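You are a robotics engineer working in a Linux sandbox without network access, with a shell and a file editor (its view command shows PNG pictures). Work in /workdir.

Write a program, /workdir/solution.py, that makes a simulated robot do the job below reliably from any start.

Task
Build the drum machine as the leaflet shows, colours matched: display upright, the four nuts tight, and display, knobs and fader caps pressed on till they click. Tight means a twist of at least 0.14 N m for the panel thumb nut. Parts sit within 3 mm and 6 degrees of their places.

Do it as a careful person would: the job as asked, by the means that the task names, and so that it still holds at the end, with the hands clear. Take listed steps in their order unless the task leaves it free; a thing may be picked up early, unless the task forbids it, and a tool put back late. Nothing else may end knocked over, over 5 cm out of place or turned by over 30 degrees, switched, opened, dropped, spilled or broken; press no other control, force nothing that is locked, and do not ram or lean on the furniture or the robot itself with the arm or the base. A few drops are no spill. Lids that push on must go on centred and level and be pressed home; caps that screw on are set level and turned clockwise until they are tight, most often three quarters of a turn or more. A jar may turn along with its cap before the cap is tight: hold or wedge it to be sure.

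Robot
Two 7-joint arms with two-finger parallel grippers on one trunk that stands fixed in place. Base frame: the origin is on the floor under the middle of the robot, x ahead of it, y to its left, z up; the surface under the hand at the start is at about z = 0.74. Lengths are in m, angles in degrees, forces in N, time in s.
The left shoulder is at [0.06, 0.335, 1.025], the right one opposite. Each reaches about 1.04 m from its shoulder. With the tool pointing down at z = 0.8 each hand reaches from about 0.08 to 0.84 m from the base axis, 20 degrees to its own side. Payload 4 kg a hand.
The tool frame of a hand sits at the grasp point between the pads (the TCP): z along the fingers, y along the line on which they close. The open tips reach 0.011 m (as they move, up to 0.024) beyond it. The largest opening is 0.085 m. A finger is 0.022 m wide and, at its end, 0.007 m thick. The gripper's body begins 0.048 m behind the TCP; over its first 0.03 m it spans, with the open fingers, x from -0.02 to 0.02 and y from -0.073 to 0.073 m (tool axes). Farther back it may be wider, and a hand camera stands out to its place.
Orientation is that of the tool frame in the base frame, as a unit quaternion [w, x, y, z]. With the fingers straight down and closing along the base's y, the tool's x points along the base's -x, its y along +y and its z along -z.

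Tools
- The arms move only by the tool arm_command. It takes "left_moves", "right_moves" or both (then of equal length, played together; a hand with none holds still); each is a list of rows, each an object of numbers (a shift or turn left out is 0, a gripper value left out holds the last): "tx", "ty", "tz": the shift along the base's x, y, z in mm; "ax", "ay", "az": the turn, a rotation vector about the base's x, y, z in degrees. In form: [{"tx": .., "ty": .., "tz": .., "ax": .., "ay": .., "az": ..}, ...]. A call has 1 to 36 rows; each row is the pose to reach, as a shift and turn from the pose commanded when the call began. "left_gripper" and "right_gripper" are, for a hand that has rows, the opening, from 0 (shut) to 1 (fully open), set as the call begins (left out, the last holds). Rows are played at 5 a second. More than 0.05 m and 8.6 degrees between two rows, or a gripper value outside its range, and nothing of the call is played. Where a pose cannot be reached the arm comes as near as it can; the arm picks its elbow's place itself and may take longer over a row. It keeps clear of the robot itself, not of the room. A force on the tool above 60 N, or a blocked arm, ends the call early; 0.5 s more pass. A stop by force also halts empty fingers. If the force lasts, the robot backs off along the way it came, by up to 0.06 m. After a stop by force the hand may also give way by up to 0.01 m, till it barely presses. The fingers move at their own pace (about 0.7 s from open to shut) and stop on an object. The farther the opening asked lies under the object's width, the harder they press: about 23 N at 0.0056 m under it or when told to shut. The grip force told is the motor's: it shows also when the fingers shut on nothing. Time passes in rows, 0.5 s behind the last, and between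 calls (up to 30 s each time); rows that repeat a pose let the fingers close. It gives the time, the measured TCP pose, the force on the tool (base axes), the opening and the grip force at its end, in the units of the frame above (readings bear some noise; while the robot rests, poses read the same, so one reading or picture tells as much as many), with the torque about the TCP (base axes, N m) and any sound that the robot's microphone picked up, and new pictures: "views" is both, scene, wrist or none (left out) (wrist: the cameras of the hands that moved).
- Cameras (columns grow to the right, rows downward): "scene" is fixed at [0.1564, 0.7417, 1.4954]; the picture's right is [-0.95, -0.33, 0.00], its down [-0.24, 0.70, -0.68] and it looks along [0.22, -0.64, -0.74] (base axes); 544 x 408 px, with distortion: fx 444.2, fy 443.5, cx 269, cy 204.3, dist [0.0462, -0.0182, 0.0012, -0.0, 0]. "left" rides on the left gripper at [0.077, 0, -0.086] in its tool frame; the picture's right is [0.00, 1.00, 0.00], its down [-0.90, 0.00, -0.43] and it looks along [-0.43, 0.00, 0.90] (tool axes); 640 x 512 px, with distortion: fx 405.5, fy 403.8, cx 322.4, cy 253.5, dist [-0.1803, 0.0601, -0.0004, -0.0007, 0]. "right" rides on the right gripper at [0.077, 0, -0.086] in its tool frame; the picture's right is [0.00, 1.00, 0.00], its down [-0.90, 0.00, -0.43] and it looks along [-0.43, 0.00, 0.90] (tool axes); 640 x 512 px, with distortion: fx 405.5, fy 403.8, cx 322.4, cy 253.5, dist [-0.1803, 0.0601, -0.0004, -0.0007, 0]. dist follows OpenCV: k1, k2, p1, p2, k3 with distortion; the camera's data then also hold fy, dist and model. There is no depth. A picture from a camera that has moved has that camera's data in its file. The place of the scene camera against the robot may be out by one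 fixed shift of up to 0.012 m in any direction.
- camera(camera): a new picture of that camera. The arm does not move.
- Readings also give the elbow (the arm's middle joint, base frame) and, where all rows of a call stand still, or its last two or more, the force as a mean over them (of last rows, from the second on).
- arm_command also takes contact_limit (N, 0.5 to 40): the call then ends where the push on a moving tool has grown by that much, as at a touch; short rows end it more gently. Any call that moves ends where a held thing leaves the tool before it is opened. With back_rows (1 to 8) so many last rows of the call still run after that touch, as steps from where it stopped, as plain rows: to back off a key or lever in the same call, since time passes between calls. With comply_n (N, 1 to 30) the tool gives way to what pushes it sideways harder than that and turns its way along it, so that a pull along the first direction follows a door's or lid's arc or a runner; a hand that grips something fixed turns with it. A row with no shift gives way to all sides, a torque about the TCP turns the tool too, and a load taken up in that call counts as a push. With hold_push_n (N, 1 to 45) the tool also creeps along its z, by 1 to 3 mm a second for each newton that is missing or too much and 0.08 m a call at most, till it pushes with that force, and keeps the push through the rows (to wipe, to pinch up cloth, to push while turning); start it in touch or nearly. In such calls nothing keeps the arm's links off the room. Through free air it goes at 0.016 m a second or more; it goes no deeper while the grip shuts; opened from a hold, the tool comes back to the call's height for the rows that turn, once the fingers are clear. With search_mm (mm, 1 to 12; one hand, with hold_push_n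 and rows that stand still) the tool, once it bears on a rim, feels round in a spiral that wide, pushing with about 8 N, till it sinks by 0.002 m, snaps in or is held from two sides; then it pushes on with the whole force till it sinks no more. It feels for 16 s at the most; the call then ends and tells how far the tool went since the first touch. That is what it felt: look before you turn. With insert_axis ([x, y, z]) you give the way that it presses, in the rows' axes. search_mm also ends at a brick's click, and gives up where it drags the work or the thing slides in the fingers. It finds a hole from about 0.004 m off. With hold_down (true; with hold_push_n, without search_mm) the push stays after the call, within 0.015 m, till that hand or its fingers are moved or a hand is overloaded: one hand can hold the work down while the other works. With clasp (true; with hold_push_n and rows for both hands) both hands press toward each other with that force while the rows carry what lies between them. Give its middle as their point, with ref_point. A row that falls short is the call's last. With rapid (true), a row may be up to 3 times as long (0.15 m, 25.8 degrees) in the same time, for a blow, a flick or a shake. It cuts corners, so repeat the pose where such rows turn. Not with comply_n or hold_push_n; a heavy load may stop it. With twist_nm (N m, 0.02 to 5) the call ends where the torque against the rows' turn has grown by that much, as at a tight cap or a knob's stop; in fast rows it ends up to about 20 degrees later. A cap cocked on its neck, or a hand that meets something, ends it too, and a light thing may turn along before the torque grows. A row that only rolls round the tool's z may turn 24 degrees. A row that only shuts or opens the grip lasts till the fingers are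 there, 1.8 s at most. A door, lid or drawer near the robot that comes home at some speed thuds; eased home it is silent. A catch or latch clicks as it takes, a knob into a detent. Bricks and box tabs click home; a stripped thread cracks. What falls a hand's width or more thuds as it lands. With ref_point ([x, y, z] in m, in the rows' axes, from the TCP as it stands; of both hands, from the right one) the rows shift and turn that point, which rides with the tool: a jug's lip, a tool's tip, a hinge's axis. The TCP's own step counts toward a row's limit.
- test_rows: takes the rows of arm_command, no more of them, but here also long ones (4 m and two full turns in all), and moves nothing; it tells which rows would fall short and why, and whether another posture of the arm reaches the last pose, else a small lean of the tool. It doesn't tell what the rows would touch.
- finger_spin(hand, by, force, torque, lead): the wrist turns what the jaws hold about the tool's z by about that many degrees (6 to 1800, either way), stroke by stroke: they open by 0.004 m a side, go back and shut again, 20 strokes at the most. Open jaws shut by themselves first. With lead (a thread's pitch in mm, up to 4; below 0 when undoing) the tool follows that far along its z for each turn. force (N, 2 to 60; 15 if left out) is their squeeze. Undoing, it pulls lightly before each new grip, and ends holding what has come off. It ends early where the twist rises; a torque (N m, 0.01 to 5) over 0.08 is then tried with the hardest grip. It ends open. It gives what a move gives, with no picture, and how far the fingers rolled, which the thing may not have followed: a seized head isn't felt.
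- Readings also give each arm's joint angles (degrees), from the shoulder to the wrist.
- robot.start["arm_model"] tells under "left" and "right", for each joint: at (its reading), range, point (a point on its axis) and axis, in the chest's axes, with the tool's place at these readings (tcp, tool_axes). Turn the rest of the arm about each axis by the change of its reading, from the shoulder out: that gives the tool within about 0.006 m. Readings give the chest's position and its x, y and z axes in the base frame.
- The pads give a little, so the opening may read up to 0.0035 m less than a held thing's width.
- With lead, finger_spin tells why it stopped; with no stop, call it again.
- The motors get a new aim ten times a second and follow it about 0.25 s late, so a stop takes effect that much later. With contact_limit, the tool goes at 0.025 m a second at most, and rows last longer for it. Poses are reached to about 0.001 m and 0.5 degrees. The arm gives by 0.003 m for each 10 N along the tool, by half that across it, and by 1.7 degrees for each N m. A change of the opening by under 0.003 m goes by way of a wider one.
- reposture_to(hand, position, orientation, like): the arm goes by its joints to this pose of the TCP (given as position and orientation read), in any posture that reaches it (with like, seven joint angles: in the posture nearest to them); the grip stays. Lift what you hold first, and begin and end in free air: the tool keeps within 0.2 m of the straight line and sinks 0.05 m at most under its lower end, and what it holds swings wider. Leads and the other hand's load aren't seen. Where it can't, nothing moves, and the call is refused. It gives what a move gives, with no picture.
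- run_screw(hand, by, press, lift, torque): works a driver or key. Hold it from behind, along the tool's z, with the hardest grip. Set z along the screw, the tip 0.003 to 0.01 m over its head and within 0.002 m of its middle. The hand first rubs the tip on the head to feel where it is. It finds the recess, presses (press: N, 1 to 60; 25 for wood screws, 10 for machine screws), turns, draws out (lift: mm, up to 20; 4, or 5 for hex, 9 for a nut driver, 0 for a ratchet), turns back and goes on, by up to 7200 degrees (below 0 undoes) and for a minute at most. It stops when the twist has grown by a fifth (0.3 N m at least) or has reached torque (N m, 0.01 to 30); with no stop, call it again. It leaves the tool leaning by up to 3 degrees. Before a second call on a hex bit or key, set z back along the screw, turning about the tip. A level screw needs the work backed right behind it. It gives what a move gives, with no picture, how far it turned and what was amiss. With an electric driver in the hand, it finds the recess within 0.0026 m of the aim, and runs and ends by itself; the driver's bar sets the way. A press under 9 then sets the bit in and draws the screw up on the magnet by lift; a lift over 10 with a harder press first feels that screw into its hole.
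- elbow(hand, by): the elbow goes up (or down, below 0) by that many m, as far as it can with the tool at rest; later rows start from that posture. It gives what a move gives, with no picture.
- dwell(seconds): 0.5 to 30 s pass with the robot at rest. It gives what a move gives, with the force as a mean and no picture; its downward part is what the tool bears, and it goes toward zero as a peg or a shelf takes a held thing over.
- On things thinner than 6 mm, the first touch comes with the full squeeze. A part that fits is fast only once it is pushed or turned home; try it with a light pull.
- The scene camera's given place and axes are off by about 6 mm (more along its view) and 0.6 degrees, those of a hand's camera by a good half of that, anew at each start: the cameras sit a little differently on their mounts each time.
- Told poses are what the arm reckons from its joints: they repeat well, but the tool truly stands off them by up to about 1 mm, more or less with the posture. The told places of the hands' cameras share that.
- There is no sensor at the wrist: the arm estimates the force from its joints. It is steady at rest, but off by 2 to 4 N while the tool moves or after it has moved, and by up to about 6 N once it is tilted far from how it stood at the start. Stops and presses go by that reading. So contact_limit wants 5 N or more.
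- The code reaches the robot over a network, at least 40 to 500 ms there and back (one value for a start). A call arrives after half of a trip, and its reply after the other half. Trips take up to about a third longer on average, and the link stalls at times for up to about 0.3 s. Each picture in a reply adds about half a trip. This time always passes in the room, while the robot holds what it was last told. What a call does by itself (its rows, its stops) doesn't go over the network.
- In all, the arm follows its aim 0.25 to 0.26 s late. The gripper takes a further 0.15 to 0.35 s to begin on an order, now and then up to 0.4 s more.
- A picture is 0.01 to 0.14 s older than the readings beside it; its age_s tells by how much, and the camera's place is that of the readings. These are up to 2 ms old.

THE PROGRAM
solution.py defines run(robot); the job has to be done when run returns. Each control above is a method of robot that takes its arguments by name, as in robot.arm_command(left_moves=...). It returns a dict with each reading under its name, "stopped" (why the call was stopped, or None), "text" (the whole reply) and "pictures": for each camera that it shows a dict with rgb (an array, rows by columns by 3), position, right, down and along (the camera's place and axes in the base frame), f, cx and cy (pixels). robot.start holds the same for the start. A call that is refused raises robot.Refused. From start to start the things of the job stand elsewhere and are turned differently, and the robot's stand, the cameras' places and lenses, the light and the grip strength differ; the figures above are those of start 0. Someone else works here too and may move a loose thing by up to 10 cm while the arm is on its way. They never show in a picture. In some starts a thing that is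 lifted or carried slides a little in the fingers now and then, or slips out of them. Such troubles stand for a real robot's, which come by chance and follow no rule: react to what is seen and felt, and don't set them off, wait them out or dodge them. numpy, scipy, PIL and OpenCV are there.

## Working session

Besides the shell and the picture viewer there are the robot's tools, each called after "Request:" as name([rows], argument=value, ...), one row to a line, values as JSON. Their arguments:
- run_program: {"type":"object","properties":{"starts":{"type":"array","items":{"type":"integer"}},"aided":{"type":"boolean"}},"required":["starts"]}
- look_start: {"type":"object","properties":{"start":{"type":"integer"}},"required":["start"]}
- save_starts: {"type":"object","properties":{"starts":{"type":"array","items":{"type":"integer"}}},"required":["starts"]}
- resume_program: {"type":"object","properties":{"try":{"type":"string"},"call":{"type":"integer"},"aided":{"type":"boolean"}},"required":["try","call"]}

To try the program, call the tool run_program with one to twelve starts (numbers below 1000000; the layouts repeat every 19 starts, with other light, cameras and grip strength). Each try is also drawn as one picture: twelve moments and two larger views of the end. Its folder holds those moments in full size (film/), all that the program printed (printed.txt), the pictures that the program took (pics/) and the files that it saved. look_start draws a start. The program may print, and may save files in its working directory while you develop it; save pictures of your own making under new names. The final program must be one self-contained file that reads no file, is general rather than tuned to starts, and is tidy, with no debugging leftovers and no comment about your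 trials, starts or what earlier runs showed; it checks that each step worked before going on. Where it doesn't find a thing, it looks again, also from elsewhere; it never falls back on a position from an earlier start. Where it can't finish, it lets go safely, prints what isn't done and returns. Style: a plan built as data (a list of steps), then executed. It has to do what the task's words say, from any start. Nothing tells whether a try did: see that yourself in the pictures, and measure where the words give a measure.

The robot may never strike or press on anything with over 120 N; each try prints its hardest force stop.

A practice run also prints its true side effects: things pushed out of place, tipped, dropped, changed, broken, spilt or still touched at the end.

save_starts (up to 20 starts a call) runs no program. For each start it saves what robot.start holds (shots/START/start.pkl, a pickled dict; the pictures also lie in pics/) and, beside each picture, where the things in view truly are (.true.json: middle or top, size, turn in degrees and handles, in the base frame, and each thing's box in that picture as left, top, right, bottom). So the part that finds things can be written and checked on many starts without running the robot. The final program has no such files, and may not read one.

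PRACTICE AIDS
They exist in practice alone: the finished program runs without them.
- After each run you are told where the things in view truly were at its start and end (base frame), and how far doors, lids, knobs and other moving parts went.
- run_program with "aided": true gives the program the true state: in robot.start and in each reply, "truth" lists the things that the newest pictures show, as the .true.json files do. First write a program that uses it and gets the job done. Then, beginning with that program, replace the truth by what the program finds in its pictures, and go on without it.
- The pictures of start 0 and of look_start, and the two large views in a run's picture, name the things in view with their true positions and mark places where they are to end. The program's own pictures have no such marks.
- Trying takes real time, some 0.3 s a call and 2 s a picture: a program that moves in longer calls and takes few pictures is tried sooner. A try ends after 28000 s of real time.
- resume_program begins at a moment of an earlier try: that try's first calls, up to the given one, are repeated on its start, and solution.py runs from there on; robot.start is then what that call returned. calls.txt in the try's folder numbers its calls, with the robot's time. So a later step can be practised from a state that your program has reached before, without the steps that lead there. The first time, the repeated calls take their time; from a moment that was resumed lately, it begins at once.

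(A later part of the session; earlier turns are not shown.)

```bash
cd /workdir && cat src/70_grips.py
```

```text
# ---------------------------------------------------------------- choosing hand and grip

STANDOFF, HOVER = 0.05, 0.032       # how far off the hand looks before it takes a thing, and before it seats one
SPARE, TIGHT_SPARE = 0.008, 0.0045  # how much wider than the thing the jaws stand
LEAST_ROOM, LONGEST_DROP, STEEPEST = 0.0008, 0.0045, 56
HOLDS = [(depth * MM, slide * MM) for depth in (5, 3, 1.5, -1) for slide in (0, 3, -3, 6, -6)]


@dataclass(eq=False)
class Grip:
    pose: np.ndarray        # of the tool, in the thing's frame
    width: float            # between the jaws when they hold
    span: float             # of all that they have to pass
    cost: float = 0.0


@dataclass
class Visit:
    """The hand at one pose."""
    cost: float
    opening: float
    roll: float


@dataclass
class Move:
    thing: Thing
    arm: Arm
    grip: Grip
    take: Visit
    give: Visit
    goal: np.ndarray
    seating: bool
    lifted: bool = False

    def holds_at(self, width):
        least = max(0.0012, self.grip.width - 0.003) if self.seating else 0.008
        return least < width < self.grip.span + 0.002

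    @property
    def cost(self):
        rolling = abs(self.take.roll - self.arm.joints[6]) + abs(self.give.roll - self.take.roll)
        return self.grip.cost + self.take.cost + self.give.cost + rolling / 300


@cache
def square_grips(kind):
    """The grips from straight above, with which a thing can go into its place."""
    best = next(iter(kind.grips.values()))
    return [Grip(frame(turn(Z, spin) @ DOWN, np.array(kind.tips) * MM + Z * (tip_reach(width) + lift)), width, width,
                 600 * lift + (width != best))
            for spin, width in kind.grips.items() for lift in ((0, 0.0025) if kind in SMALL_KINDS else (0,))]


@cache
def slanted_holds(kind, upward):
    """Ways to hold a small part and lay it flat, with its z up (1), level (0) or down (-1).

    Each is the tool's rotation in the part's frame, the width between the jaws, and the part's rotation as it then lies.
    """
    jaws = [(turn(Z, spin) @ DOWN, width) for spin, width in kind.grips.items()]
    jaws += [(turn(X, side) @ DOWN, kind.size[2]) for side in (-90, 90)]
    found = []
    for (base, width), quarter in itertools.product(jaws, range(0, 360, 90)):
        lying = DOWN @ turn(Y, quarter) @ base.T
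        if round(lying[2, 2]) == upward:
            found += [(base @ turn(Y, lean - quarter), width, lying) for lean in np.arange(-45, 53, 7.5)]
    return found


def rough_holds(kind, pose):
    """Ways to hold a small part from above however it lies, across each of its narrowest widths."""
    lying, found = pose[:3, :3], []
    for lean in (0, 15, -15, 30, -30, 45, -45):
        rots = [lying.T @ downward(np.zeros(3), yaw, lean)[:3, :3] for yaw in range(0, 360, 15)]
        widths = [np.ptp(kind.shape.corners @ rot[:, 1]) for rot in rots]
        found += [(rot, width, lying) for rot, width in zip(rots, widths) if width < min(widths) + 0.009]
    return sorted(found, key=lambda hold: round(hold[1], 3))


def slanted_grips(kind, rot, width, lying):
    """Grips in this direction, the deepest first, each with the part's pose over the spot where it is let go.

    The fingers keep off a flange, or else take a good length of it.
    """
    corners = kind.shape.corners
    across = corners @ rot[:, 1]
    centre = kind.core + rot[:, 1] * ((across.max() + across.min()) / 2 - kind.core @ rot[:, 1])
    flange = kind.shape.points[np.abs((kind.shape.points - centre) @ rot[:, 1]) > width / 2 + 0.0015]
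    laid = frame(lying, -lying @ kind.middle)
    foot = carry(laid, corners)[:, 2].min()
    for depth, slide in HOLDS:
        grip = Grip(frame(rot, centre + rot @ [slide, 0, depth - tip_reach(width)]), width, np.ptp(across))
        x, _, z = carry(inverse(grip.pose), flange).T
        inside = np.minimum(0.011 - np.abs(x), tip_reach(width) - z)
        tips = carry(laid @ grip.pose, finger_skins(round(width / MM))[0])[:, 2].min()
        drop = max(0.0005, foot - tips + 1.5 * LEAST_ROOM)
        if drop < LONGEST_DROP and ((inside < -0.0008).all() or (inside > 0.001).mean() > 0.3):
            yield grip, shift(z=drop - foot) @ laid


def lean_of(tool):
    return 180 - tilt(tool)


class Planner:
    """Plans the way of one thing to its place, by way of stops on the mat where no single grip will do.

    It makes no stop at points for which `reserved` is true. A bold one leaves no room to spare round the fingers,
    and tries again what has failed.
    """

    def __init__(self, rig, thing, reserved=None, bold=False):
        self.rig, self.thing, self.kind = rig, thing, thing.kind
        self.reserved, self.bold, self.least = reserved, bold, 0.0 if bold else LEAST_ROOM
        self.relief, self.rooms, self.visits = Relief(rig.bench, thing, bold), {}, {}

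    def room(self, tool, grip):
        """How much the jaws can stand wider than the thing on the way to this pose, or None."""
        if self.relief.clearance(tool, grip.width) > self.least:
            for spare in (SPARE + 0.006, SPARE, TIGHT_SPARE):
                if all(self.relief.clearance(tool @ shift(z=-back), grip.span + spare) > self.least for back in (0, 0.012, 0.028)):
                    return spare
        return None

    def judge(self, arm, tool, grip, back, key):
        poses = tool, tool @ shift(z=-back), shift(z=HOVER) @ tool
        if lean_of(tool) > STEEPEST or not all(map(arm.reaches, poses)):
            return None
        failures = sum(np.less(gap(tool, other), (0.008, 25)).all() for other in self.rig.shunned)
        if failures > 1 and not self.bold:
            return None
        if key not in self.rooms:
            self.rooms[key] = self.room(tool, grip)
        spare = self.rooms[key]
        postures = [arm.posture(pose, 3) for pose in poses] if spare else [None]
        if any(joints is None for joints in postures):
            return None
        cost = 0.5 * (spare <= SPARE) + (spare < SPARE) + 2 * (not all(map(arm.is_plain, postures))) + 0.4 * (arm in self.rig.parked)
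        cost += 25 * max(0.0, abs(arm.stretch(tool) - 0.49) - 0.19)
        return Visit(cost + 3 * failures, grip.span + min(spare, SPARE), postures[0][6])

    def visit(self, arm, tool, grip, back):
        """What it takes to bring the hand to this pose from that far back, or None if that can't be done."""
        key = (np.round(tool, 4) + 0.0).tobytes(), grip.width, grip.span
        if (arm, key) not in self.visits:
            self.visits[arm, key] = self.judge(arm, tool, grip, back, key)
        return self.visits[arm, key]

    def direct(self, pose, seat):
        """The easiest move from this pose right into the seat, or None."""
        goals = [seat @ frame(turn(Z, spin)) for spin in self.kind.turns or range(0, 360, 30)]
        moves = []
        for arm, grip in itertools.product(self.rig.arms, square_grips(self.kind)):
            take = self.visit(arm, pose @ grip.pose, grip, STANDOFF)
            for goal in goals if take else ():
                give = self.visit(arm, goal @ shift(z=self.kind.rest) @ grip.pose, grip, HOVER)
                if give:
                    moves.append(Move(self.thing, arm, grip, take, give, goal, True))
        return min(moves, key=lambda move: move.cost, default=None)

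    @cached_property
    def spots(self):
        """Free places on the mat; the roomy ones near the part and near the robot's middle come first."""
        bench = self.rig.bench
        points = lattice(*AREA, 0.004) + Z * bench.mat.pose[2, 3]
        bare = np.abs(self.relief.under(points, self.relief.close) - points[..., 2]) < 0.0005
        if self.reserved:
            bare &= ~self.reserved(points)
        room = 0.004 * cv2.distanceTransform(bare.astype(np.uint8), cv2.DIST_L2, 5)
        wanted = (self.thing.place + 2 * np.array([0.40, 0.0, points[0, 0, 2]])) / 3
        merit = np.where(room > 0.024, 12 * np.minimum(room, 0.045) - np.linalg.norm(points - wanted, axis=-1), -np.inf)
        found = []
        while len(found) < 6 and merit.max() > -np.inf:
            found.append(points.reshape(-1, 3)[merit.argmax()])
            merit[np.linalg.norm(points - found[-1], axis=-1) < 0.07] = -np.inf
        return found

    def takes(self, pose, hold):
        """The deepest grip of this hold for which there is room, the part's pose as it is let go, and the hands that can."""
        for grip, laid in slanted_grips(self.kind, *hold):
            tool = pose @ grip.pose
            if not any(arm.reaches(tool) for arm in self.rig.arms):
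                break
            visits = [(arm, self.visit(arm, tool, grip, STANDOFF)) for arm in self.rig.arms]
            found = [(arm, grip, visit, laid) for arm, visit in visits if visit]
            if found:
                return found
        return []

    def detours(self, pose, holds):
        """Hold by hold, the gentlest first, and spot by spot: the moves that lay the part there, the easiest first."""
        def hardship(hold):
            rot, _, lying = hold
            taken = pose[:3, :3] @ rot
            if lean_of(taken) > STEEPEST or abs(taken[2, 1]) > 0.5:
                return np.inf
            spoilt = sum(gap(frame(taken, pose[:3, 3]), other)[1] < 25 for other in failed)
            return round(max(lean_of(taken), lean_of(lying @ rot)) / 30 + 4 * abs(taken[2, 1]) + 0.5 * abs(rot[2, 1]) + spoilt, 2)

        failed = [other for other in self.rig.shunned if gap(other, pose)[0] < 0.04]
        rated = [(hardship(hold), hold) for hold in holds]
        for _, hold in sorted((pair for pair in rated if pair[0] < np.inf), key=lambda pair: pair[0]):
            takes = self.takes(pose, hold)
            for spot in self.spots if takes else ():
                moves = []
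                for (arm, grip, take, laid), yaw in itertools.product(takes, range(0, 360, 30)):
                    goal = frame(turn(Z, yaw), spot) @ laid
                    moves.append(Move(self.thing, arm, grip, take, self.visit(arm, goal @ grip.pose, grip, STANDOFF), goal, False))
                if any(move.give for move in moves):
                    yield sorted((move for move in moves if move.give), key=lambda move: move.cost)

    def landed(self, move):
        """The part's pose once it has been let go over the mat."""
        return shift(z=self.rig.bench.mat.pose[2, 3] - carry(move.goal, self.kind.shape.corners)[:, 2].min()) @ move.goal

    def righting(self, pose, seat):
        """A move that stands the part upright, at a spot from which it can go right into the seat; or None."""
        choices = itertools.islice(self.detours(pose, slanted_holds(self.kind, 1)), 12)
        return next((moves[0] for moves in choices if self.direct(self.landed(moves[0]), seat)), None)

    def tipping(self, pose, seat):
        """A move that lays the part on its side, turned so that it is easy to stand upright from there; or None."""
        for moves in itertools.islice(self.detours(pose, slanted_holds(self.kind, 0)), 8):
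            pairs = [(move, self.righting(self.landed(move), seat)) for move in moves]
            if any(second for _, second in pairs):
                return min((pair for pair in pairs if pair[1]), key=lambda pair: pair[0].cost + 2 * pair[1].cost)[0]
        return None

    def removal(self):
        """A move that takes the part to a free spot, as nearly as it lies as may be; or None."""
        pose = self.thing.pose
        ways = [slanted_holds(self.kind, upward) for upward in sorted((1, 0, -1), key=lambda upward: abs(upward - pose[2, 2]))]
        return next((moves[0] for holds in [*ways, rough_holds(self.kind, pose)] for moves in self.detours(pose, holds)), None)

    def refuge(self, move):
        """Where to set down the thing that is in the hand: on a free spot, or else where it came from."""
        if not move.seating:
            return move.goal
        spots = self.spots if self.kind in SMALL_KINDS else []
        goals = (frame(turn(Z, yaw), spot) for spot in spots for yaw in range(0, 360, 30))
        return next((goal for goal in goals if self.visit(move.arm, goal @ move.grip.pose, move.grip, STANDOFF)), self.thing.pose)

    def can_seat(self, seat):
        """Whether there is room at the seat for a hand with the thing."""
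        return self.direct(seat @ shift(z=self.kind.rest), seat) is not None

    def next_move(self, seat):
        """The first move of the way to the seat with the fewest stops, or None."""
        pose = self.thing.pose
        move = self.direct(pose, seat)
        if move is None and self.kind in SMALL_KINDS and self.can_seat(seat):
            return self.righting(pose, seat) or self.tipping(pose, seat) or self.removal()
        return move
```

```bash
cd /workdir && cat src/80_builder.py src/90_plan.py
```

```text
# ---------------------------------------------------------------- handling one thing

JAMMED = 0.0017     # a hand that stops this far from where it was sent has met something


class Hands:
    """Takes things up and lays them down, and knows what is in the jaws."""

    def __init__(self, rig):
        self.rig, self.bench = rig, rig.bench
        self.held = None

    def doubt(self, thing):
        """Gives up what is known of how this thing lies, so that it is looked at again."""
        if thing.kind not in SMALL_KINDS:
            self.rig.measure(thing, self.rig.arms_for(thing.place))
        elif not thing.fitted:
            thing.kind, thing.pose = None, shift(*thing.place)

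    def confirm(self, thing, view, held=()):
        """Brings a thing's pose up to date with a close picture; it is a setback if that shows it elsewhere."""
        if thing in self.bench.assembly:
            thing = self.bench.deck
        kind = thing.kind
        if kind in SMALL_KINDS:
            pose, score = track([view], kind.shape, thing.pose, CLOSE_FIT, FLAT, self.bench.near(thing), shift(*thing.place))
            if kind.turns is None and tilt(pose) < 7:
                pose = frame(thing.pose[:3, :3], pose[:3, 3])
            found = score > 0.3 and alike(kind, pose, thing.pose, 0.004, 12)
            thing.pose = pose if found else thing.pose
        else:
            found = self.bench.follow(thing, [view], 0.005 if thing is self.bench.deck else 0.012, held)
        if not found:
            self.empty()
            self.doubt(thing)
            raise Setback(f"the {kind.name} is not where it was")

    def sight(self, move):
        """Takes the open hand before the thing and looks just where it is; gives the tool's pose for the grip."""
        thing = move.thing
        self.confirm(thing, self.rig.look_from(move.arm, thing.pose @ move.grip.pose @ shift(z=-STANDOFF), move.take.opening))
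        return thing.pose @ move.grip.pose

    def grasp(self, move):
        """Shuts the jaws on the thing; gives the tool's pose."""
        arm, tool = move.arm, self.sight(move)
        arm.feel(tool @ shift(z=0.005 - STANDOFF), tool)
        self.held = move
        if gap(arm.pose, tool)[0] < JAMMED and not arm.go(width=0) and move.holds_at(arm.width):
            return tool
        self.rig.shunned.append(tool)
        self.empty()
        raise Setback("the grip did not take")

    def pick_up(self, move):
        self.grasp(move)
        move.lifted = True
        move.arm.move(shift(z=0.015) @ move.arm.aim, stride=0.008)

    def let_go(self, opening):
        """Opens the jaws, draws the hand back, and gives its picture."""
        arm, self.held = self.held.arm, None
        arm.go(width=opening)
        away = arm.aim @ shift(z=-STANDOFF)
        arm.go(blend(arm.aim, away, 0.15), blend(arm.aim, away, 0.4), away, away, away, look=True)
        return arm.view()

    def lay_down(self, pose, opening):
        move = self.held
        tool = pose @ move.grip.pose
        self.rig.travel(move.arm, shift(z=HOVER) @ tool)
        move.arm.feel(tool, stride=0.004)
        move.thing.pose = pose
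        self.let_go(opening)
        self.doubt(move.thing)

    def shift_aside(self, move):
        self.pick_up(move)
        self.lay_down(move.goal, move.give.opening)

    def empty(self):
        """Lets go of what is held, or sets it down; looks for it if it has slipped out."""
        move = self.held
        if move is None:
            return
        arm, thing = move.arm, move.thing
        if not move.lifted:
            self.let_go(move.take.opening)
            return self.doubt(thing)
        arm.go(width=0)
        if arm.width > 0.004:
            return self.lay_down(Planner(self.rig, thing).refuge(move), move.take.opening)
        self.held, fallen = None, level(arm.pose @ inverse(move.grip.pose))
        arm.go(shift(z=0.06) @ arm.aim)
        if thing.kind in SMALL_KINDS:
            self.bench.parts.remove(thing)
            self.rig.search_near(fallen[:3, 3])
        else:
            thing.pose = frame(fallen[:3, :3], np.r_[fallen[:2, 3], self.bench.rests[thing.kind].pose[2, 3]])
            self.doubt(thing)

    def clear(self, zone, near, but=None):
        """Looks closely at one patch for which `zone` is true, or else takes one loose part out of it; tells whether it did."""
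        parts = [part for part in self.bench.parts if not (part.fitted or part is but or self.rig.is_decoy(part)) and zone(part.place)]
        for part in sorted(parts, key=lambda part: (part.kind is not None, np.linalg.norm(part.place - near))):
            if part.kind is None:
                self.rig.study(part, self.rig.arms_for(part.place))
                return True
            move = Planner(self.rig, part, zone).removal()
            if move:
                self.shift_aside(move)
                return True
        return False

    def grip_seen(self, view):
        """The tool's pose in the frame of what it holds, as the picture shows it."""
        kind, meant = self.held.thing.kind, view.tool @ inverse(self.held.grip.pose)
        if kind in SMALL_KINDS:
            starts = [shift(z=-slide) @ meant for slide in (0, 0.003, 0.006)]
            fits = [track([view], kind.shape, start, CLOSE_FIT, BETWEEN_JAWS, pivot=frame(view.tool[:3, :3], start[:3, 3])) for start in starts]
            seen, score = max(fits, key=lambda fit: fit[1])
            way, down, across = view.aside(kind, seen, meant), view.aside(kind, shift(z=-MM) @ meant, meant), view.tool[:3, 1]
            slide = MM * (way @ down) / (down @ down)
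            pose = shift(*(across * (way @ across) - Z * slide if slide > 0.002 else way)) @ meant
        else:
            pose, score = track([view], kind.shape, meant, WIDE_FIT)
            seen = pose
        if score < 0.3 or gap(pose, meant)[0] > (0.006 if kind in SMALL_KINDS else 0.012) or gap(seen, meant)[1] > 7:
            raise Setback(f"the {kind.name} has slid in the fingers")
        return inverse(pose) @ view.tool

    def move_at(self, thing):
        """A hand and a grip for working on a thing that is in its place."""
        move = Planner(self.rig, thing).direct(thing.pose, thing.pose) or Planner(self.rig, thing, bold=True).direct(thing.pose, thing.pose)
        if move is None:
            raise Setback(f"the {thing.kind.name} is out of reach")
        return move

    def press(self, thing, arm, force):
        """Presses on the thing from above with the shut fingers; gives how far over its known top they stay."""
        tips = level(thing.pose) @ shift(*np.array(thing.kind.thumb) * MM + Z * tip_reach(0))
        poses = [tips @ frame(turn(Z, spin) @ DOWN) for spin in (90, 270)]
        tool = max(poses, key=lambda pose: arm.posture(pose) is not None)
        self.rig.look_from(arm, shift(z=0.025) @ tool, 0)
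        arm.feel(shift(z=thing.kind.rest * (thing.kind in SMALL_KINDS)) @ tool, stride=0.003)
        arm.push(force)
        height = arm.pose[2, 3] - tool[2, 3]
        arm.move(shift(z=STANDOFF) @ arm.aim)
        return height


# ---------------------------------------------------------------- building

@dataclass(eq=False)
class Seat:
    """Where a part of this kind and colour belongs: at x, y, z (mm) on the case, the board or the panel."""
    kind: Kind
    colour: int
    base: Kind
    at: tuple
    part: Thing = None
    jammed: bool = False    # what sits there has to come off and go on anew

    def pose(self, bench):
        base = bench.large[self.base].pose
        return (base @ bench.front if self.base is CASE else base) @ shift(*np.array(self.at) * MM)


class Builder:
    """The steps of the job. Each raises a Setback unless it has seen, felt or heard that it worked."""

    def __init__(self, robot):
        self.rig = Rig(robot)
        self.bench, self.hands = self.rig.bench, Hands(self.rig)

    def survey(self):
        self.rig.survey()

    def tune_camera(self, hand):
        self.rig.tune_camera(hand)

    def take_stock(self):
        self.rig.take_stock()

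    def draw_case_near(self):
        """Pulls the case towards the robot, if that is needed for the hands to reach all over it."""
        case = self.bench.large[CASE]
        spots = np.array([*POSTS.values(), *SHAFTS.values(), HEADER])
        spots = at_height(np.r_[spots, -spots], PANEL_IN_CASE + 28)

        def farthest(pose):
            return max(min(arm.stretch(downward(spot + Z * HOVER)) for arm in self.rig.arms) for spot in carry(pose, spots))

        if farthest(case.pose) < 0.719 or case is not self.bench.deck:
            return
        way = next((way for way in np.arange(0.005, 0.12, 0.002) if farthest(case.pose @ shift(y=-way)) < 0.715), 0.12) + 0.004
        goal = case.pose @ shift(y=-way)
        lane = partial(Thing(CASE, goal @ shift(y=-0.012)).spans, margin=0.028)
        for _ in range(20):
            if not self.hands.clear(lane, case.place):
                break
        move = Planner(self.rig, case).direct(case.pose, goal)
        if move is None:
            raise Setback("the case cannot be gripped")
        self.hands.grasp(move)
        move.arm.go(goal @ move.grip.pose, stride=0.003)
        case.pose = level(move.arm.pose @ inverse(move.grip.pose))
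        self.hands.let_go(0.015)
        self.rig.measure(case, [move.arm])
        if farthest(case.pose) > 0.719:
            raise Setback("the case is still too far away")

    def tell_front(self):
        """Notes which of the case's long walls is the lettered one."""
        self.bench.front = frame(turn(Z, 0 if self.rig.lettering(self.bench.large[CASE].pose) else 180))

    def aim_at(self, seat, move, spin):
        """Hovers over the seat, and looks at it and at the held thing; gives the tool's pose with the thing seated."""
        view = self.rig.look_from(move.arm, shift(z=HOVER) @ seat.pose(self.bench) @ spin @ move.grip.pose)
        grip = self.hands.grip_seen(view)
        if seat.kind in SMALL_KINDS:
            self.hands.confirm(self.bench.deck, view, [Thing(seat.kind, view.tool @ inverse(grip))])
        else:
            grip = self.hands.grip_seen(move.arm.look(shift(z=HOVER - 0.002) @ seat.pose(self.bench) @ grip, stride=0.005))
        return seat.pose(self.bench) @ spin @ grip

    def lower(self, seat, move, spin):
        """Lowers the held thing onto its seat, pushing and feeling round if need be; tells whether it went down."""
        arm, rest, snaps = move.arm, seat.kind.rest, move.arm.snaps
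        resting = shift(z=rest) @ self.aim_at(seat, move, spin)
        arm.feel(shift(z=HOVER - rest - 0.003) @ resting, shift(z=-0.001) @ resting, stride=0.0035)
        for options in ({}, {"search_mm": 3}):
            if arm.pose[2, 3] - resting[2, 3] > JAMMED and arm.snaps == snaps:
                arm.push(10, **options)
        return arm.pose[2, 3] - resting[2, 3] < 2.5 * JAMMED or arm.snaps > snaps

    def insert(self, seat, move):
        """Takes the thing to its seat, presses it if it is one that clicks, and lets go; gives the picture after that."""
        arm, thing, kind = move.arm, move.thing, seat.kind
        spin = inverse(seat.pose(self.bench)) @ move.goal
        if kind not in SMALL_KINDS:
            self.rig.measure(self.bench.large[CASE], [arm])
        self.hands.pick_up(move)
        snaps = arm.snaps
        if not any(self.lower(seat, move, spin) for _ in range(2)):
            if kind in SMALL_KINDS:
                self.rig.suspect(carry(seat.pose(self.bench), kind.middle), thing)
            raise Setback(f"the {kind.name} does not go into its place")
        for options in ({}, {"search_mm": 2}):
            if kind.push and arm.snaps == snaps:
                arm.push(kind.push, **options)
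        thing.pose, thing.home = seat.pose(self.bench) @ spin, kind.push > 0 and arm.snaps > snaps
        return self.hands.let_go(move.grip.width + (TIGHT_SPARE if kind in SMALL_KINDS else SPARE))

    def is_on(self, seat, pose):
        """Whether a thing in this pose is on its seat, or on the way down to it."""
        half = seat.kind.rest / 2
        off = inverse(seat.pose(self.bench)) @ pose
        return alike(seat.kind, off, shift(z=half), 0.0035 + half, 5) and np.linalg.norm(off[:2, 3]) < 0.0022

    def looks_seated(self, seat, thing, view):
        """Whether this one picture leaves no doubt that the small part is on its seat."""
        if not self.bench.follow(self.bench.deck, [view], 0.005, [thing]):
            return False
        meant = shift(z=seat.kind.rest) @ seat.pose(self.bench)
        pose, score = track([view], seat.kind.shape, meant, CLOSE_FIT, LEVEL, self.bench.near(thing))
        return score > 0.35 and np.linalg.norm(view.aside(seat.kind, pose, meant)) < 0.0015 and alike(seat.kind, pose, meant, 0.008, 5)

    def accept(self, seat, thing):
        thing.fitted, seat.part = True, thing
        if seat.kind in SMALL_KINDS:
            thing.pose = seat.pose(self.bench)

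    def reject(self, seat, reason):
        """Marks the part on this seat as one to take off and put on again."""
        thing, seat.part, seat.jammed = seat.part, None, True
        thing.fitted = False
        self.hands.doubt(thing)
        raise Setback(f"the {seat.kind.name} {reason}")

    def advance(self, seat):
        """Does the next thing that brings a part nearer to this seat."""
        kind, deck = seat.kind, self.bench.deck
        thing = self.rig.find(kind, seat.colour, seat.pose(self.bench)[:3, 3]) if kind in SMALL_KINDS else self.bench.large[kind]
        place, jammed, seat.jammed = Thing(kind, seat.pose(self.bench)), seat.jammed, False
        if self.is_on(seat, thing.pose) and not jammed:
            return self.accept(seat, thing)
        if self.hands.clear(lambda points: deck.spans(points) & place.spans(points, 0.04), place.place, thing):
            return
        move = Planner(self.rig, thing).next_move(place.pose)
        if move is None and self.hands.clear(partial(thing.spans, margin=0.05), thing.place, thing):
            return
        move = move or Planner(self.rig, thing, bold=True).next_move(place.pose)
        if move is None:
            for arm in self.rig.arms:
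                arm.barred.clear()
            self.hands.doubt(thing)
            raise Setback(f"there is no way to bring the {kind.name} to its place")
        if not move.seating:
            return self.hands.shift_aside(move)
        view = self.insert(seat, move)
        if kind not in SMALL_KINDS:
            self.rig.measure(thing, [move.arm])
        elif thing.home or self.looks_seated(seat, thing, view):
            self.accept(seat, thing)
        else:
            self.hands.doubt(thing)
            self.rig.study(thing, [move.arm])

    def fit(self, seat):
        """Fetches the part for this seat and puts it there."""
        for _ in range(12):
            if seat.part is None:
                self.advance(seat)
        if seat.part is None:
            raise Setback(f"the {seat.kind.name} is not in its place yet")

    def bed_down(self, seat):
        """Sees to it that board or panel lies all the way down on its posts."""
        thing, arm = seat.part, self.rig.arms_for(seat.part.place)[0]
        for force in (8, 15, 22, None):
            corners = carry(inverse(seat.pose(self.bench)) @ thing.pose, at_height(oblong(*thing.kind.size[:2] / MM), 0))
            if corners[:, 2].max() < 0.002:
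                thing.pose = level(thing.pose)
                return
            if force:
                self.hands.press(thing, arm, force)
                thing.fitted, seat.part = False, None
                self.rig.measure(thing, [arm])
                self.accept(seat, thing)
        self.reject(seat, "does not go down")

    def click_home(self, seat):
        """Presses a part that has not clicked yet till it does, or is felt to be all the way down."""
        thing = seat.part
        for force in (22, 30):
            if not thing.home:
                move = self.hands.move_at(thing)
                self.hands.sight(move)
                snaps = move.arm.snaps
                height = self.hands.press(thing, move.arm, force)
                thing.home = move.arm.snaps > snaps or (force == 30 and height < JAMMED)
        if not thing.home:
            self.reject(seat, "does not click")

    def tighten(self, seat):
        """Runs a nut down in long strokes, and screws it on from there till the twist rises."""
        nut, thread, move = seat.part, 360 * THREAD_TURNS, self.hands.move_at(seat.part)
        arm, tool, stroke = move.arm, self.hands.grasp(move), 360
        while stroke > 180 and nut.turned + 2 * ROLL_END < thread - 90:
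            stroke = arm.stroke(move.take.opening)
            nut.turned += stroke
        while not nut.home and nut.turned < 2.2 * thread:
            arm.move(shift(z=tool[2, 3] - arm.aim[2, 3]) @ arm.aim)
            stroke, resists = arm.spin(450, TIGHT if nut.turned < thread + 450 else BARELY_TIGHT)
            nut.turned += max(stroke, 60)
            nut.home = resists and (nut.turned > thread - 100 or stroke < 60)
        self.hands.let_go(move.take.opening)
        if not nut.home and self.hands.press(nut, arm, 8) > JAMMED:
            self.reject(seat, "does not take the thread")

    def withdraw(self):
        """Sets down what is still held, and takes both hands clear."""
        for action in [self.hands.empty] + [partial(self.rig.park, arm) for arm in self.rig.arms]:
            try:
                action()
            except Setback as setback:
                print(f"While withdrawing: {setback}")


# ---------------------------------------------------------------- the plan

TRIES = 10


class Step:
    """What is done in one go, and begun anew after a setback. Each action is called with the builder."""

    def __init__(self, title, *actions):
        self.title, self.actions = title, actions


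def mounting(title, seat, before=None, after=None):
    actions = [before, partial(Builder.fit, seat=seat), after and partial(after, seat=seat)]
    return Step(f"fit the {title}", *filter(None, actions))


def make_plan():
    """The steps of the leaflet, after those that get to know the bench."""
    plan = [Step("survey the bench", Builder.survey)]
    plan += [Step(f"calibrate the {hand} camera", partial(Builder.tune_camera, hand=hand)) for hand in reversed(HANDS)]
    plan += [Step("spot the small parts", Builder.take_stock),
             Step("make the case ready", Builder.draw_case_near, Builder.tell_front),
             mounting("board", Seat(BOARD, GREEN, CASE, (0, 0, BOARD_IN_CASE)), Builder.draw_case_near, Builder.bed_down)]
    plan += [mounting(f"{row} {COLOUR_NAMES[colour]} pad", Seat(PAD, colour, BOARD, (x, y, 0)))
             for row, y in PAD_ROWS.items() for colour, x in PAD_COLUMNS.items()]
    plan += [mounting("display", Seat(DISPLAY, BLACK, BOARD, (*HEADER, 0)), after=Builder.click_home),
             mounting("panel", Seat(PANEL, CREAM, CASE, (0, 0, PANEL_IN_CASE)), after=Builder.bed_down)]
    plan += [mounting(f"{name} nut", Seat(NUT, YELLOW, PANEL, (*at, 0)), after=Builder.tighten) for name, at in POSTS.items()]
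    plan += [mounting(f"{COLOUR_NAMES[colour]} knob", Seat(KNOB, colour, PANEL, (*at, 0)), after=Builder.click_home)
             for colour, at in SHAFTS.items()]
    plan += [mounting(f"{name} fader cap", Seat(CAP, BLACK, PANEL, (*at, 0)), after=Builder.click_home) for name, at in LEVERS.items()]
    return plan


def perform(builder, step):
    """Tries a step till it has worked; tells whether it has."""
    for _ in range(TRIES):
        try:
            builder.hands.empty()
            for action in step.actions:
                action(builder)
            return True
        except Setback as setback:
            print(f"{step.title}: {setback}")
    return False


def run(robot):
    builder, plan = Builder(robot), make_plan()
    left = list(itertools.dropwhile(partial(perform, builder), plan))
    builder.withdraw()
    print("Not done: " + "; ".join(step.title for step in left) if left else "The drum machine is built.")
```

```bash
cd /workdir && cat dev/replay.py dev/rp.py dev/trace.py; ls runs/022_start40 | head; ls runs/022_start40/pics | wc -l
```

```text
"""replay helpers: R=replies('020_start0'); R[n] = reply of call n (0 = start), with pictures"""
import sys,glob,pickle,types,os
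os.environ['OMP_NUM_THREADS']=os.environ['OPENBLAS_NUM_THREADS']='1'
sys.path.insert(0,'/workdir/dev')
from dk import *
class replies:
    def __init__(s,run):
        s.run=run; s.all=[]; f=open(f'/workdir/runs/{run}/replies.pkl','rb')
        while True:
            try: s.all.append(pickle.load(f))
            except EOFError: break
        s.files={}
        for c in ('left','right'):
            fs=sorted(glob.glob(f'/workdir/runs/{run}/pics/*_{c}.png'),key=lambda f:int(os.path.basename(f).split('_')[0]))
            ns=[n for n,r in enumerate(s.all) if not isinstance(r,str) and c in r['pictures']]
            assert len(fs)==len(ns),(len(fs),len(ns))
            s.files.update({(n,c):f for n,f in zip(ns,fs)})
    def __getitem__(s,n):
        r=s.all[n]
        if n and not isinstance(r,str):
            r=dict(r,pictures={c:dict(p,rgb=cv2.imread(s.files[n,c])[:,:,::-1].copy()) for c,p in r['pictures'].items()})
        return r
class Stop(BaseException): pass
class Player:
    """feeds the recorded replies to the program; raises Stop before call `until`"""
    class Refused(Exception): pass
    def __init__(s,run,until): s.R=replies(run); s.start=s.R[0]; s.n=0; s.until=until; s.sent={}
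    def __getattr__(s,name):
        def call(**k):
            if s.n+1>=s.until: raise Stop
            s.n+=1; s.sent[s.n]=(name,k); r=s.R[s.n]
            if isinstance(r,str): raise s.Refused(r)
            return r
        return call
def state(run,until):
    """the program of that run, replayed: gives its namespace, builder and player"""
    src=open(f'/workdir/runs/{run}/solution.py').read().split('# ---- dev tracing')[0]
    m=types.ModuleType('sol'); sys.modules['sol']=m; exec(compile(src,'sol','exec'),m.__dict__)
    p=Player(run,until); b=m.Builder(p)
    try:
        for st in m.make_plan():
            if not m.perform(b,st): break
    except Stop: pass
    return m,b,p
def viewat(R,n,arm):
    r=R[n]; a=types.SimpleNamespace(mount=arm.mount,mount_error=arm.mount_error,cast=arm.cast,name=arm.name,width=r[arm.name+'_grip_width']); return View(r['pictures'][arm.name],a)
def toolat(R,n,h):
    r=R.all[n]; w,x,y,z=r[h+'_orientation']; return frame(Rotation.from_quat([x,y,z,w]).as_matrix(),r[h+'_position'])
"""replays a run with hooks; m,b,p=play(run,until,hook) where hook(m,p) may patch the module before it runs"""
from replay import *
def play(run,until,hook=None,quiet=True):
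    src=open(f'/workdir/runs/{run}/solution.py').read().split('# ---- dev tracing')[0]
    m=types.ModuleType('sol'); sys.modules['sol']=m; exec(compile(src,'sol','exec'),m.__dict__)
    if quiet: m.print=lambda *a:None
    p=Player(run,until)
    if hook: hook(m,p)
    b=m.Builder(p); p.b=b
    try:
        for st in m.make_plan(): m.perform(b,st)
    except Stop: pass
    return m,b,p


# ---- dev tracing
import pickle as _pickle, sys as _sys, time as _time, traceback as _tb
_now=[0.0,0]; _log=[None]
def note(*a): print(f'[{_now[0]:.0f} #{_now[1]}]',*a,file=_log[0],flush=True)
def ps(T): return f"{np.round(T[:3,3]*1000,1).tolist()} hd{heading(T):.1f} t{tilt(T):.1f}"
class Recorder:
    def __init__(s,robot,path='replies.pkl'):
        s._r,s.start,s.Refused=robot,robot.start,robot.Refused; s.f=open(path,'wb') if path else None
        if s.f: _pickle.dump(robot.start,s.f)
    def __getattr__(s,name):
        def call(**k):
            _now[1]+=1
            try: r=getattr(s._r,name)(**k)
            except s.Refused as e:
                note('REFUSED',name,str(e)[:200]); s.f and _pickle.dump(str(e),s.f); raise
            _now[0]=r['time']
            if s.f: _pickle.dump(dict(r,pictures={c:dict(p,rgb=None) for c,p in r['pictures'].items()}),s.f); s.f.flush()
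            h=k.get('hand') or ('left' if 'left_moves' in k else 'right')
            extra=[l.replace(' (left hand)','').replace(' (right hand)','').replace('the force on the tool changed by as much as was asked','touch').split('; the comm')[0][:110] for l in r['text'].split('\n') if l and not l.startswith(('left','right','chest','time','picture'))]
            opts={a:b for a,b in k.items() if a in('contact_limit','hold_push_n','search_mm','twist_nm')}
            if extra or name!='arm_command' or 'hold_push_n' in k or 'twist_nm' in k: note('   ',name[:9],h,opts or '',np.round(np.array(r[h+'_position'])*1e3,1).tolist(),'F',r[h+'_contact_force'],'w',r[h+'_grip_width'],*(['Tz',r.get(h+'_ft_torque',[0]*3)[2],'j7',round(r[h+'_joint angles'][6])] if 'twist_nm' in k else []),extra)
            return r
        return call
_track=track
def track(views,shape,pose,*a,**k):
    out=_track(views,shape,pose,*a,**k); who=_sys._getframe(1).f_code.co_name
    if who=='<listcomp>': who=_sys._getframe(2).f_code.co_name
    if who=='follow': who=_sys._getframe(2).f_code.co_name+'>deck'
    if who not in('judge','grip_seen','find_large','find_table','tune_camera'): note('   ',who,f's{out[1]:.2f}',ps(inverse(pose)@out[0]))
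    return out
def _wrap(cls,name,say):
    f=getattr(cls,name)
    def g(*a,**k):
        r=f(*a,**k); t=say(r,*a); t and note(t); return r
    setattr(cls,name,g)
def _th(t): return 'none' if t is None else f"{COLOUR_NAMES.get(t.colour,'')} {t.kind.name if t.kind else 'patch'} {np.round(t.place*1e3).astype(int).tolist()} t{tilt(t.pose):.0f}"
_wrap(Sighting,'verdicts',lambda r,s:f"    seen {len(s.views)}v at {np.round(s.place*1e3).astype(int).tolist()}: "+' | '.join(f'{m:.2f} e{e:.2f} {_th(t)}' for m,e,t in r[:2]))
_wrap(Planner,'next_move',lambda m,s,*a:f"  plan {_th(s.thing)}: "+('none' if m is None else f"{m.arm.name} {'seat' if m.seating else 'stage '+ps(m.goal)} cost{m.cost:.1f} w{m.grip.width:.3f}/{m.take.opening:.3f} lean{lean_of(s.thing.pose@m.grip.pose):.0f}"))
_wrap(Hands,'grasp',lambda r,s,m:f"    grasped w{m.arm.width}")
_wrap(Hands,'press',lambda r,s,*a:f'    pressed {r*1e3:.1f}')
_wrap(Hands,'grip_seen',lambda r,s,v:f'    in hand {ps(s.held.grip.pose@inverse(r))}')
_wrap(Builder,'looks_seated',lambda r,*a:'' if r else '    does not look seated')
_wrap(Planner,'removal',lambda m,s:f'  removal {_th(s.thing)}: '+(ps(m.goal) if m else 'none'))
_wrap(Builder,'lower',lambda r,s,seat,m,spin:f"    lowered {r} {ps(inverse(seat.pose(s.bench)@spin)@m.arm.pose@inverse(m.grip.pose))} F{m.arm.force.tolist()}")
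_wrap(Rig,'lettering',lambda r,*a:f'  lettering {r}')
_wrap(Rig,'take_stock',lambda r,s:f"  case {ps(s.bench.large[CASE].pose)} stock {len(s.bench.parts)}: "+' '.join(f"{COLOUR_NAMES.get(p.colour,'k')[0]}{p.breadth*1e3:.0f}@{p.place[0]*1e3:.0f},{p.place[1]*1e3:.0f}" for p in s.bench.parts if not p.fitted))
_wrap(Rig,'tune_camera',lambda r,s,h:f"  cam {np.round(twist_of(s.arms[HANDS.index(h)].mount_error)*[1e3,1e3,1e3,57.3,57.3,57.3],1).tolist()}")
_perform,_run,_init=perform,run,Setback.__init__
def _setback(s,*a): _init(s,*a); note('!! SETBACK',*a)
Setback.__init__=_setback
def perform(b,step):
    note('STEP',step.title)
    ok=_perform(b,step)
    if not ok: note('FAILED STEP',step.title); print('FAILED STEP',step.title)
    return ok or any(w in step.title for w in ('pad','nut','knob','cap','display'))
def run(robot,path='replies.pkl',log='log.txt'):
    _log[0]=open(log,'w') if log else _sys.stdout
    try: _run(Recorder(robot,path))
    finally: note('END cpu',round(_time.process_time())); print('time',_now[0])
calls.txt
film
film.png
log.txt
pics
printed.txt
replies.pkl
solution.py
400
```

```bash
cd /workdir && grep -n -E "^#3(2[5-9]|[3-6][0-9])|did not take" runs/022_start40/log.txt | head -100
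```

```text
200:[1253 #332] !! SETBACK the grip did not take
204:[1288 #340] !! SETBACK the grip did not take
209:[1328 #349] !! SETBACK the grip did not take
213:[1363 #357] !! SETBACK the grip did not take
```

```bash
cd /workdir && sed -n 190,228p runs/022_start40/log.txt; echo; grep -n "did not take" runs/022_start44/log.txt; n=$(grep -n "did not take" runs/022_start44/log.txt | head -1 | cut -d: -f1); sed -n $((n-8)),$((n+30))p runs/022_start44/log.txt
```

```text
[1130 #310]     arm_comma left {'twist_nm': 0.35} [523.2, -13.1, 804.1] F [-4.4, 2.5, -1.2] w 0.0195 Tz 0.17 j7 97 []
[1180 #312]     finger_sp left  [523.6, -12.8, 803.6] F [-1.3, 0.2, -0.2] w 0.0296 ['fingers rolled: 289.0', 'strokes: 5', 'stopped: the twist at the wrist rose to the torque asked for']
[1184 #314] STEP fit the rear right nut
[1193 #316]     seen 2v at [365, 327, 749]: 1.43 e0.48 yellow nut [365, 328, 748] t82 | 1.25 e0.37 yellow nut [364, 328, 748] t71
[1193 #316]   plan yellow nut [365, 328, 750] t82: left stage [420.8, 144.5, 758.9] hd150.0 t90.0 cost0.5 w0.019/0.028 lean0
[1199 #317]     confirm s0.58 [0.1, 0.1, -1.1] hd-0.2 t1.1
[1203 #319]     grasped w0.0184
[1236 #327]     seen 2v at [424, 150, 759]: 1.79 e0.66 yellow nut [424, 151, 758] t92 | 1.77 e0.65 yellow nut [424, 151, 758] t92
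[1236 #327]   plan yellow nut [424, 151, 759] t92: left stage [468.0, 10.0, 750.0] hd150.0 t0.0 cost1.3 w0.019/0.028 lean47
[1247 #329]     confirm s0.74 [-0.8, -0.1, -2.4] hd0.0 t1.2
[1253 #332] !! SETBACK the grip did not take
[1268 #335]     seen 2v at [424, 149, 759]: 1.65 e0.71 yellow nut [424, 151, 758] t91 | 1.62 e0.70 yellow nut [424, 151, 758] t91
[1268 #335]   plan yellow nut [424, 151, 759] t91: left stage [424.0, 150.0, 750.0] hd150.0 t0.0 cost1.7 w0.019/0.028 lean46
[1282 #337]     confirm s0.80 [-1.4, -0.0, -1.9] hd-0.0 t0.9
[1288 #340] !! SETBACK the grip did not take
[1308 #343]     seen 2v at [424, 149, 759]: 1.73 e0.67 yellow nut [424, 151, 758] t91 | 1.24 e0.31 yellow nut [425, 152, 760] t89
[1308 #343]   plan yellow nut [424, 151, 759] t91: left stage [468.0, 10.0, 750.0] hd150.0 t0.0 cost4.3 w0.019/0.028 lean46
[1318 #345]     reposture right  [299.1, -581.2, 1030.1] F [-0.3, -0.8, 1.2] w 0.0851 []
[1322 #346]     confirm s0.72 [-0.7, -0.0, -2.2] hd0.0 t1.2
[1328 #349] !! SETBACK the grip did not take
[1344 #352]     seen 2v at [424, 149, 759]: 1.62 e0.68 yellow nut [424, 151, 758] t91 | 1.12 e0.26 yellow nut [424, 150, 758] t75
[1344 #352]   plan yellow nut [424, 151, 759] t91: left stage [424.0, 150.0, 750.0] hd150.0 t0.0 cost4.7 w0.019/0.028 lean46
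[1357 #354]     confirm s0.79 [-1.4, -0.0, -1.9] hd-0.0 t1.0
[1363 #357] !! SETBACK the grip did not take
[1383 #360]     seen 2v at [424, 149, 759]: 1.79 e0.65 yellow nut [424, 151, 758] t92 | 1.19 e0.24 yellow nut [425, 152, 760] t103
[1383 #360]   plan yellow nut [424, 151, 759] t92: left stage [468.0, 10.0, 752.9] hd150.0 t0.0 cost1.3 w0.019/0.028 lean39
[1394 #362]     confirm s0.70 [-1.1, -0.0, -1.0] hd0.0 t1.3
[1399 #364]     grasped w0.0184
[1428 #372]     seen 2v at [468, 10, 759]: 1.78 e0.64 yellow nut [470, 12, 755] t2 | 1.73 e0.60 yellow nut [470, 13, 755] t4
[1428 #372]   plan yellow nut [470, 12, 755] t0: right seat cost0.4 w0.019/0.027 lean0
[1432 #373]     confirm s0.57 [0.1, 0.2, -0.0] hd-0.9 t0.0
[1437 #375]     grasped w0.02
[1442 #377]     in hand [-0.5, -0.1, 0.4] hd0.0 t0.0
[1442 #377]     confirm>deck s0.58 [-0.2, 2.9, 2.7] hd-0.6 t0.0
[1445 #378]     arm_comma right {'contact_limit': 9} [669.4, -15.1, 815.6] F [0.0, -1.3, 2.6] w 0.02 ['stopped in row 9: touch']
[1447 #379]     arm_comma right {'contact_limit': 9} [669.7, -15.0, 815.6] F [-0.2, -1.5, 3.6] w 0.02 ['stopped in row 2: touch']
[1449 #380]     arm_comma right {'hold_push_n': 10} [669.9, -14.9, 815.4] F [-1.5, -2.4, 11.0] w 0.02 []
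[1454 #381]     arm_comma right {'hold_push_n': 10, 'search_mm': 3} [667.1, -12.6, 808.9] F [-1.9, -0.6, 3.1] w 0.0195 ['the right tool went since the first touch: [-0.0029, 0.002, -0.0066]', 'stopped in row 8: it sank and bears again, or is held from two sides']
[1454 #381]     lowered True [-2.3, 0.9, 1.5] hd-0.2 t0.6 F[-1.9, -0.6, 3.1]

199:[1099 #330] !! SETBACK the grip did not take
203:[1117 #336] !! SETBACK the grip did not take
207:[1134 #342] !! SETBACK the grip did not take
211:[1153 #348] !! SETBACK the grip did not take
[1053 #314]     seen 2v at [252, 333, 749]: 1.19 e0.35 yellow nut [252, 332, 747] t7 | 1.13 e0.34 yellow nut [252, 333, 750] t117
[1056 #315]     seen 3v at [252, 333, 749]: 1.79 e0.56 yellow nut [253, 332, 750] t88 | 1.74 e0.51 yellow nut [253, 332, 750] t86
[1056 #315]   plan yellow nut [253, 332, 750] t88: right stage [351.2, 104.5, 758.9] hd-150.0 t90.0 cost1.5 w0.019/0.028 lean2
[1067 #317]     confirm s0.55 [-0.4, 0.0, -0.1] hd0.0 t1.4
[1071 #319]     grasped w0.0183
[1088 #326]     seen 2v at [348, 110, 759]: 1.71 e0.68 yellow nut [348, 109, 758] t91 | 1.21 e0.42 yellow nut [347, 109, 757] t34
[1088 #326]   plan yellow nut [348, 109, 759] t91: right stage [348.0, 38.0, 750.0] hd30.0 t0.0 cost1.0 w0.019/0.028 lean46
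[1094 #327]     confirm s0.78 [-0.4, -0.1, -2.6] hd-0.0 t0.8
[1099 #330] !! SETBACK the grip did not take
[1107 #332]     seen 2v at [349, 107, 759]: 1.39 e0.41 yellow nut [348, 109, 758] t99 | 1.16 e0.30 yellow nut [347, 109, 758] t69
[1107 #332]   plan yellow nut [348, 109, 759] t99: right stage [348.0, 38.0, 750.5] hd30.0 t0.0 cost3.8 w0.019/0.028 lean46
[1112 #333]     confirm s0.70 [-0.3, -0.3, -2.3] hd-0.3 t2.0
[1117 #336] !! SETBACK the grip did not take
[1125 #338]     seen 2v at [349, 107, 759]: 1.71 e0.71 yellow nut [348, 109, 758] t91 | 1.10 e0.41 yellow knob [347, 111, 756] t7
[1125 #338]   plan yellow nut [348, 109, 759] t91: right stage [348.0, 38.0, 750.0] hd30.0 t0.0 cost0.8 w0.019/0.028 lean46
[1129 #339]     confirm s0.81 [-0.1, -0.0, -0.0] hd0.0 t0.6
[1134 #342] !! SETBACK the grip did not take
[1142 #344]     seen 2v at [348, 109, 759]: 1.79 e0.67 yellow nut [348, 109, 759] t90 | 1.79 e0.67 yellow nut [348, 109, 759] t90
[1142 #344]   plan yellow nut [348, 109, 759] t90: right stage [348.0, 38.0, 750.0] hd30.0 t0.0 cost4.0 w0.019/0.028 lean45
[1148 #345]     confirm s0.81 [0.5, 0.0, -0.0] hd-0.0 t1.7
[1153 #348] !! SETBACK the grip did not take
[1161 #350]     seen 2v at [348, 109, 759]: 1.71 e0.66 yellow nut [348, 109, 758] t91 | 1.11 e0.27 yellow nut [347, 110, 757] t91
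[1161 #350]   plan yellow nut [348, 109, 759] t91: right stage [348.0, -34.0, 752.9] hd30.0 t0.0 cost0.7 w0.019/0.028 lean39
[1165 #351]     confirm s0.79 [-0.6, -0.0, -1.1] hd-0.1 t2.5
[1169 #353]     grasped w0.0183
[1189 #360]     seen 2v at [348, -34, 759]: 1.81 e0.65 yellow nut [348, -35, 755] t2 | 1.80 e0.65 yellow nut [348, -35, 755] t2
[1189 #360]   plan yellow nut [348, -35, 755] t0: right seat cost0.0 w0.019/0.027 lean0
[1193 #361]     confirm s0.70 [0.1, -0.2, -0.0] hd0.6 t0.0
[1197 #363]     grasped w0.0183
[1201 #365]     in hand [-0.1, -0.5, 0.3] hd-0.0 t0.0
[1201 #365]     confirm>deck s0.88 [1.3, 0.5, -0.3] hd-0.2 t0.0
[1204 #366]     lowered True [0.1, 0.3, 4.1] hd0.0 t0.0 F[-2.3, -0.4, 3.2]
[1207 #368]     looks_seated>deck s0.81 [0.0, 0.4, 0.1] hd-0.0 t0.0
[1207 #368]     looks_seated s0.75 [0.5, -0.7, -0.3] hd-0.5 t0.0
[1210 #369]     confirm>deck s0.90 [0.1, -0.1, 0.1] hd-0.0 t0.0
[1214 #371]     grasped w0.0197
[1225 #375]     arm_comma right {'twist_nm': 0.35} [554.0, -122.9, 804.4] F [-2.1, 1.0, 1.3] w 0.0183 Tz -0.09 j7 -78 []
[1235 #379]     arm_comma right {'twist_nm': 0.35} [553.4, -123.7, 804.3] F [-1.0, -0.7, 3.7] w 0.0183 Tz 0.01 j7 -90 []
[1245 #383]     arm_comma right {'twist_nm': 0.35} [553.6, -123.2, 804.3] F [-0.8, -2.0, 1.9] w 0.0183 Tz 0.08 j7 -87 []
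```

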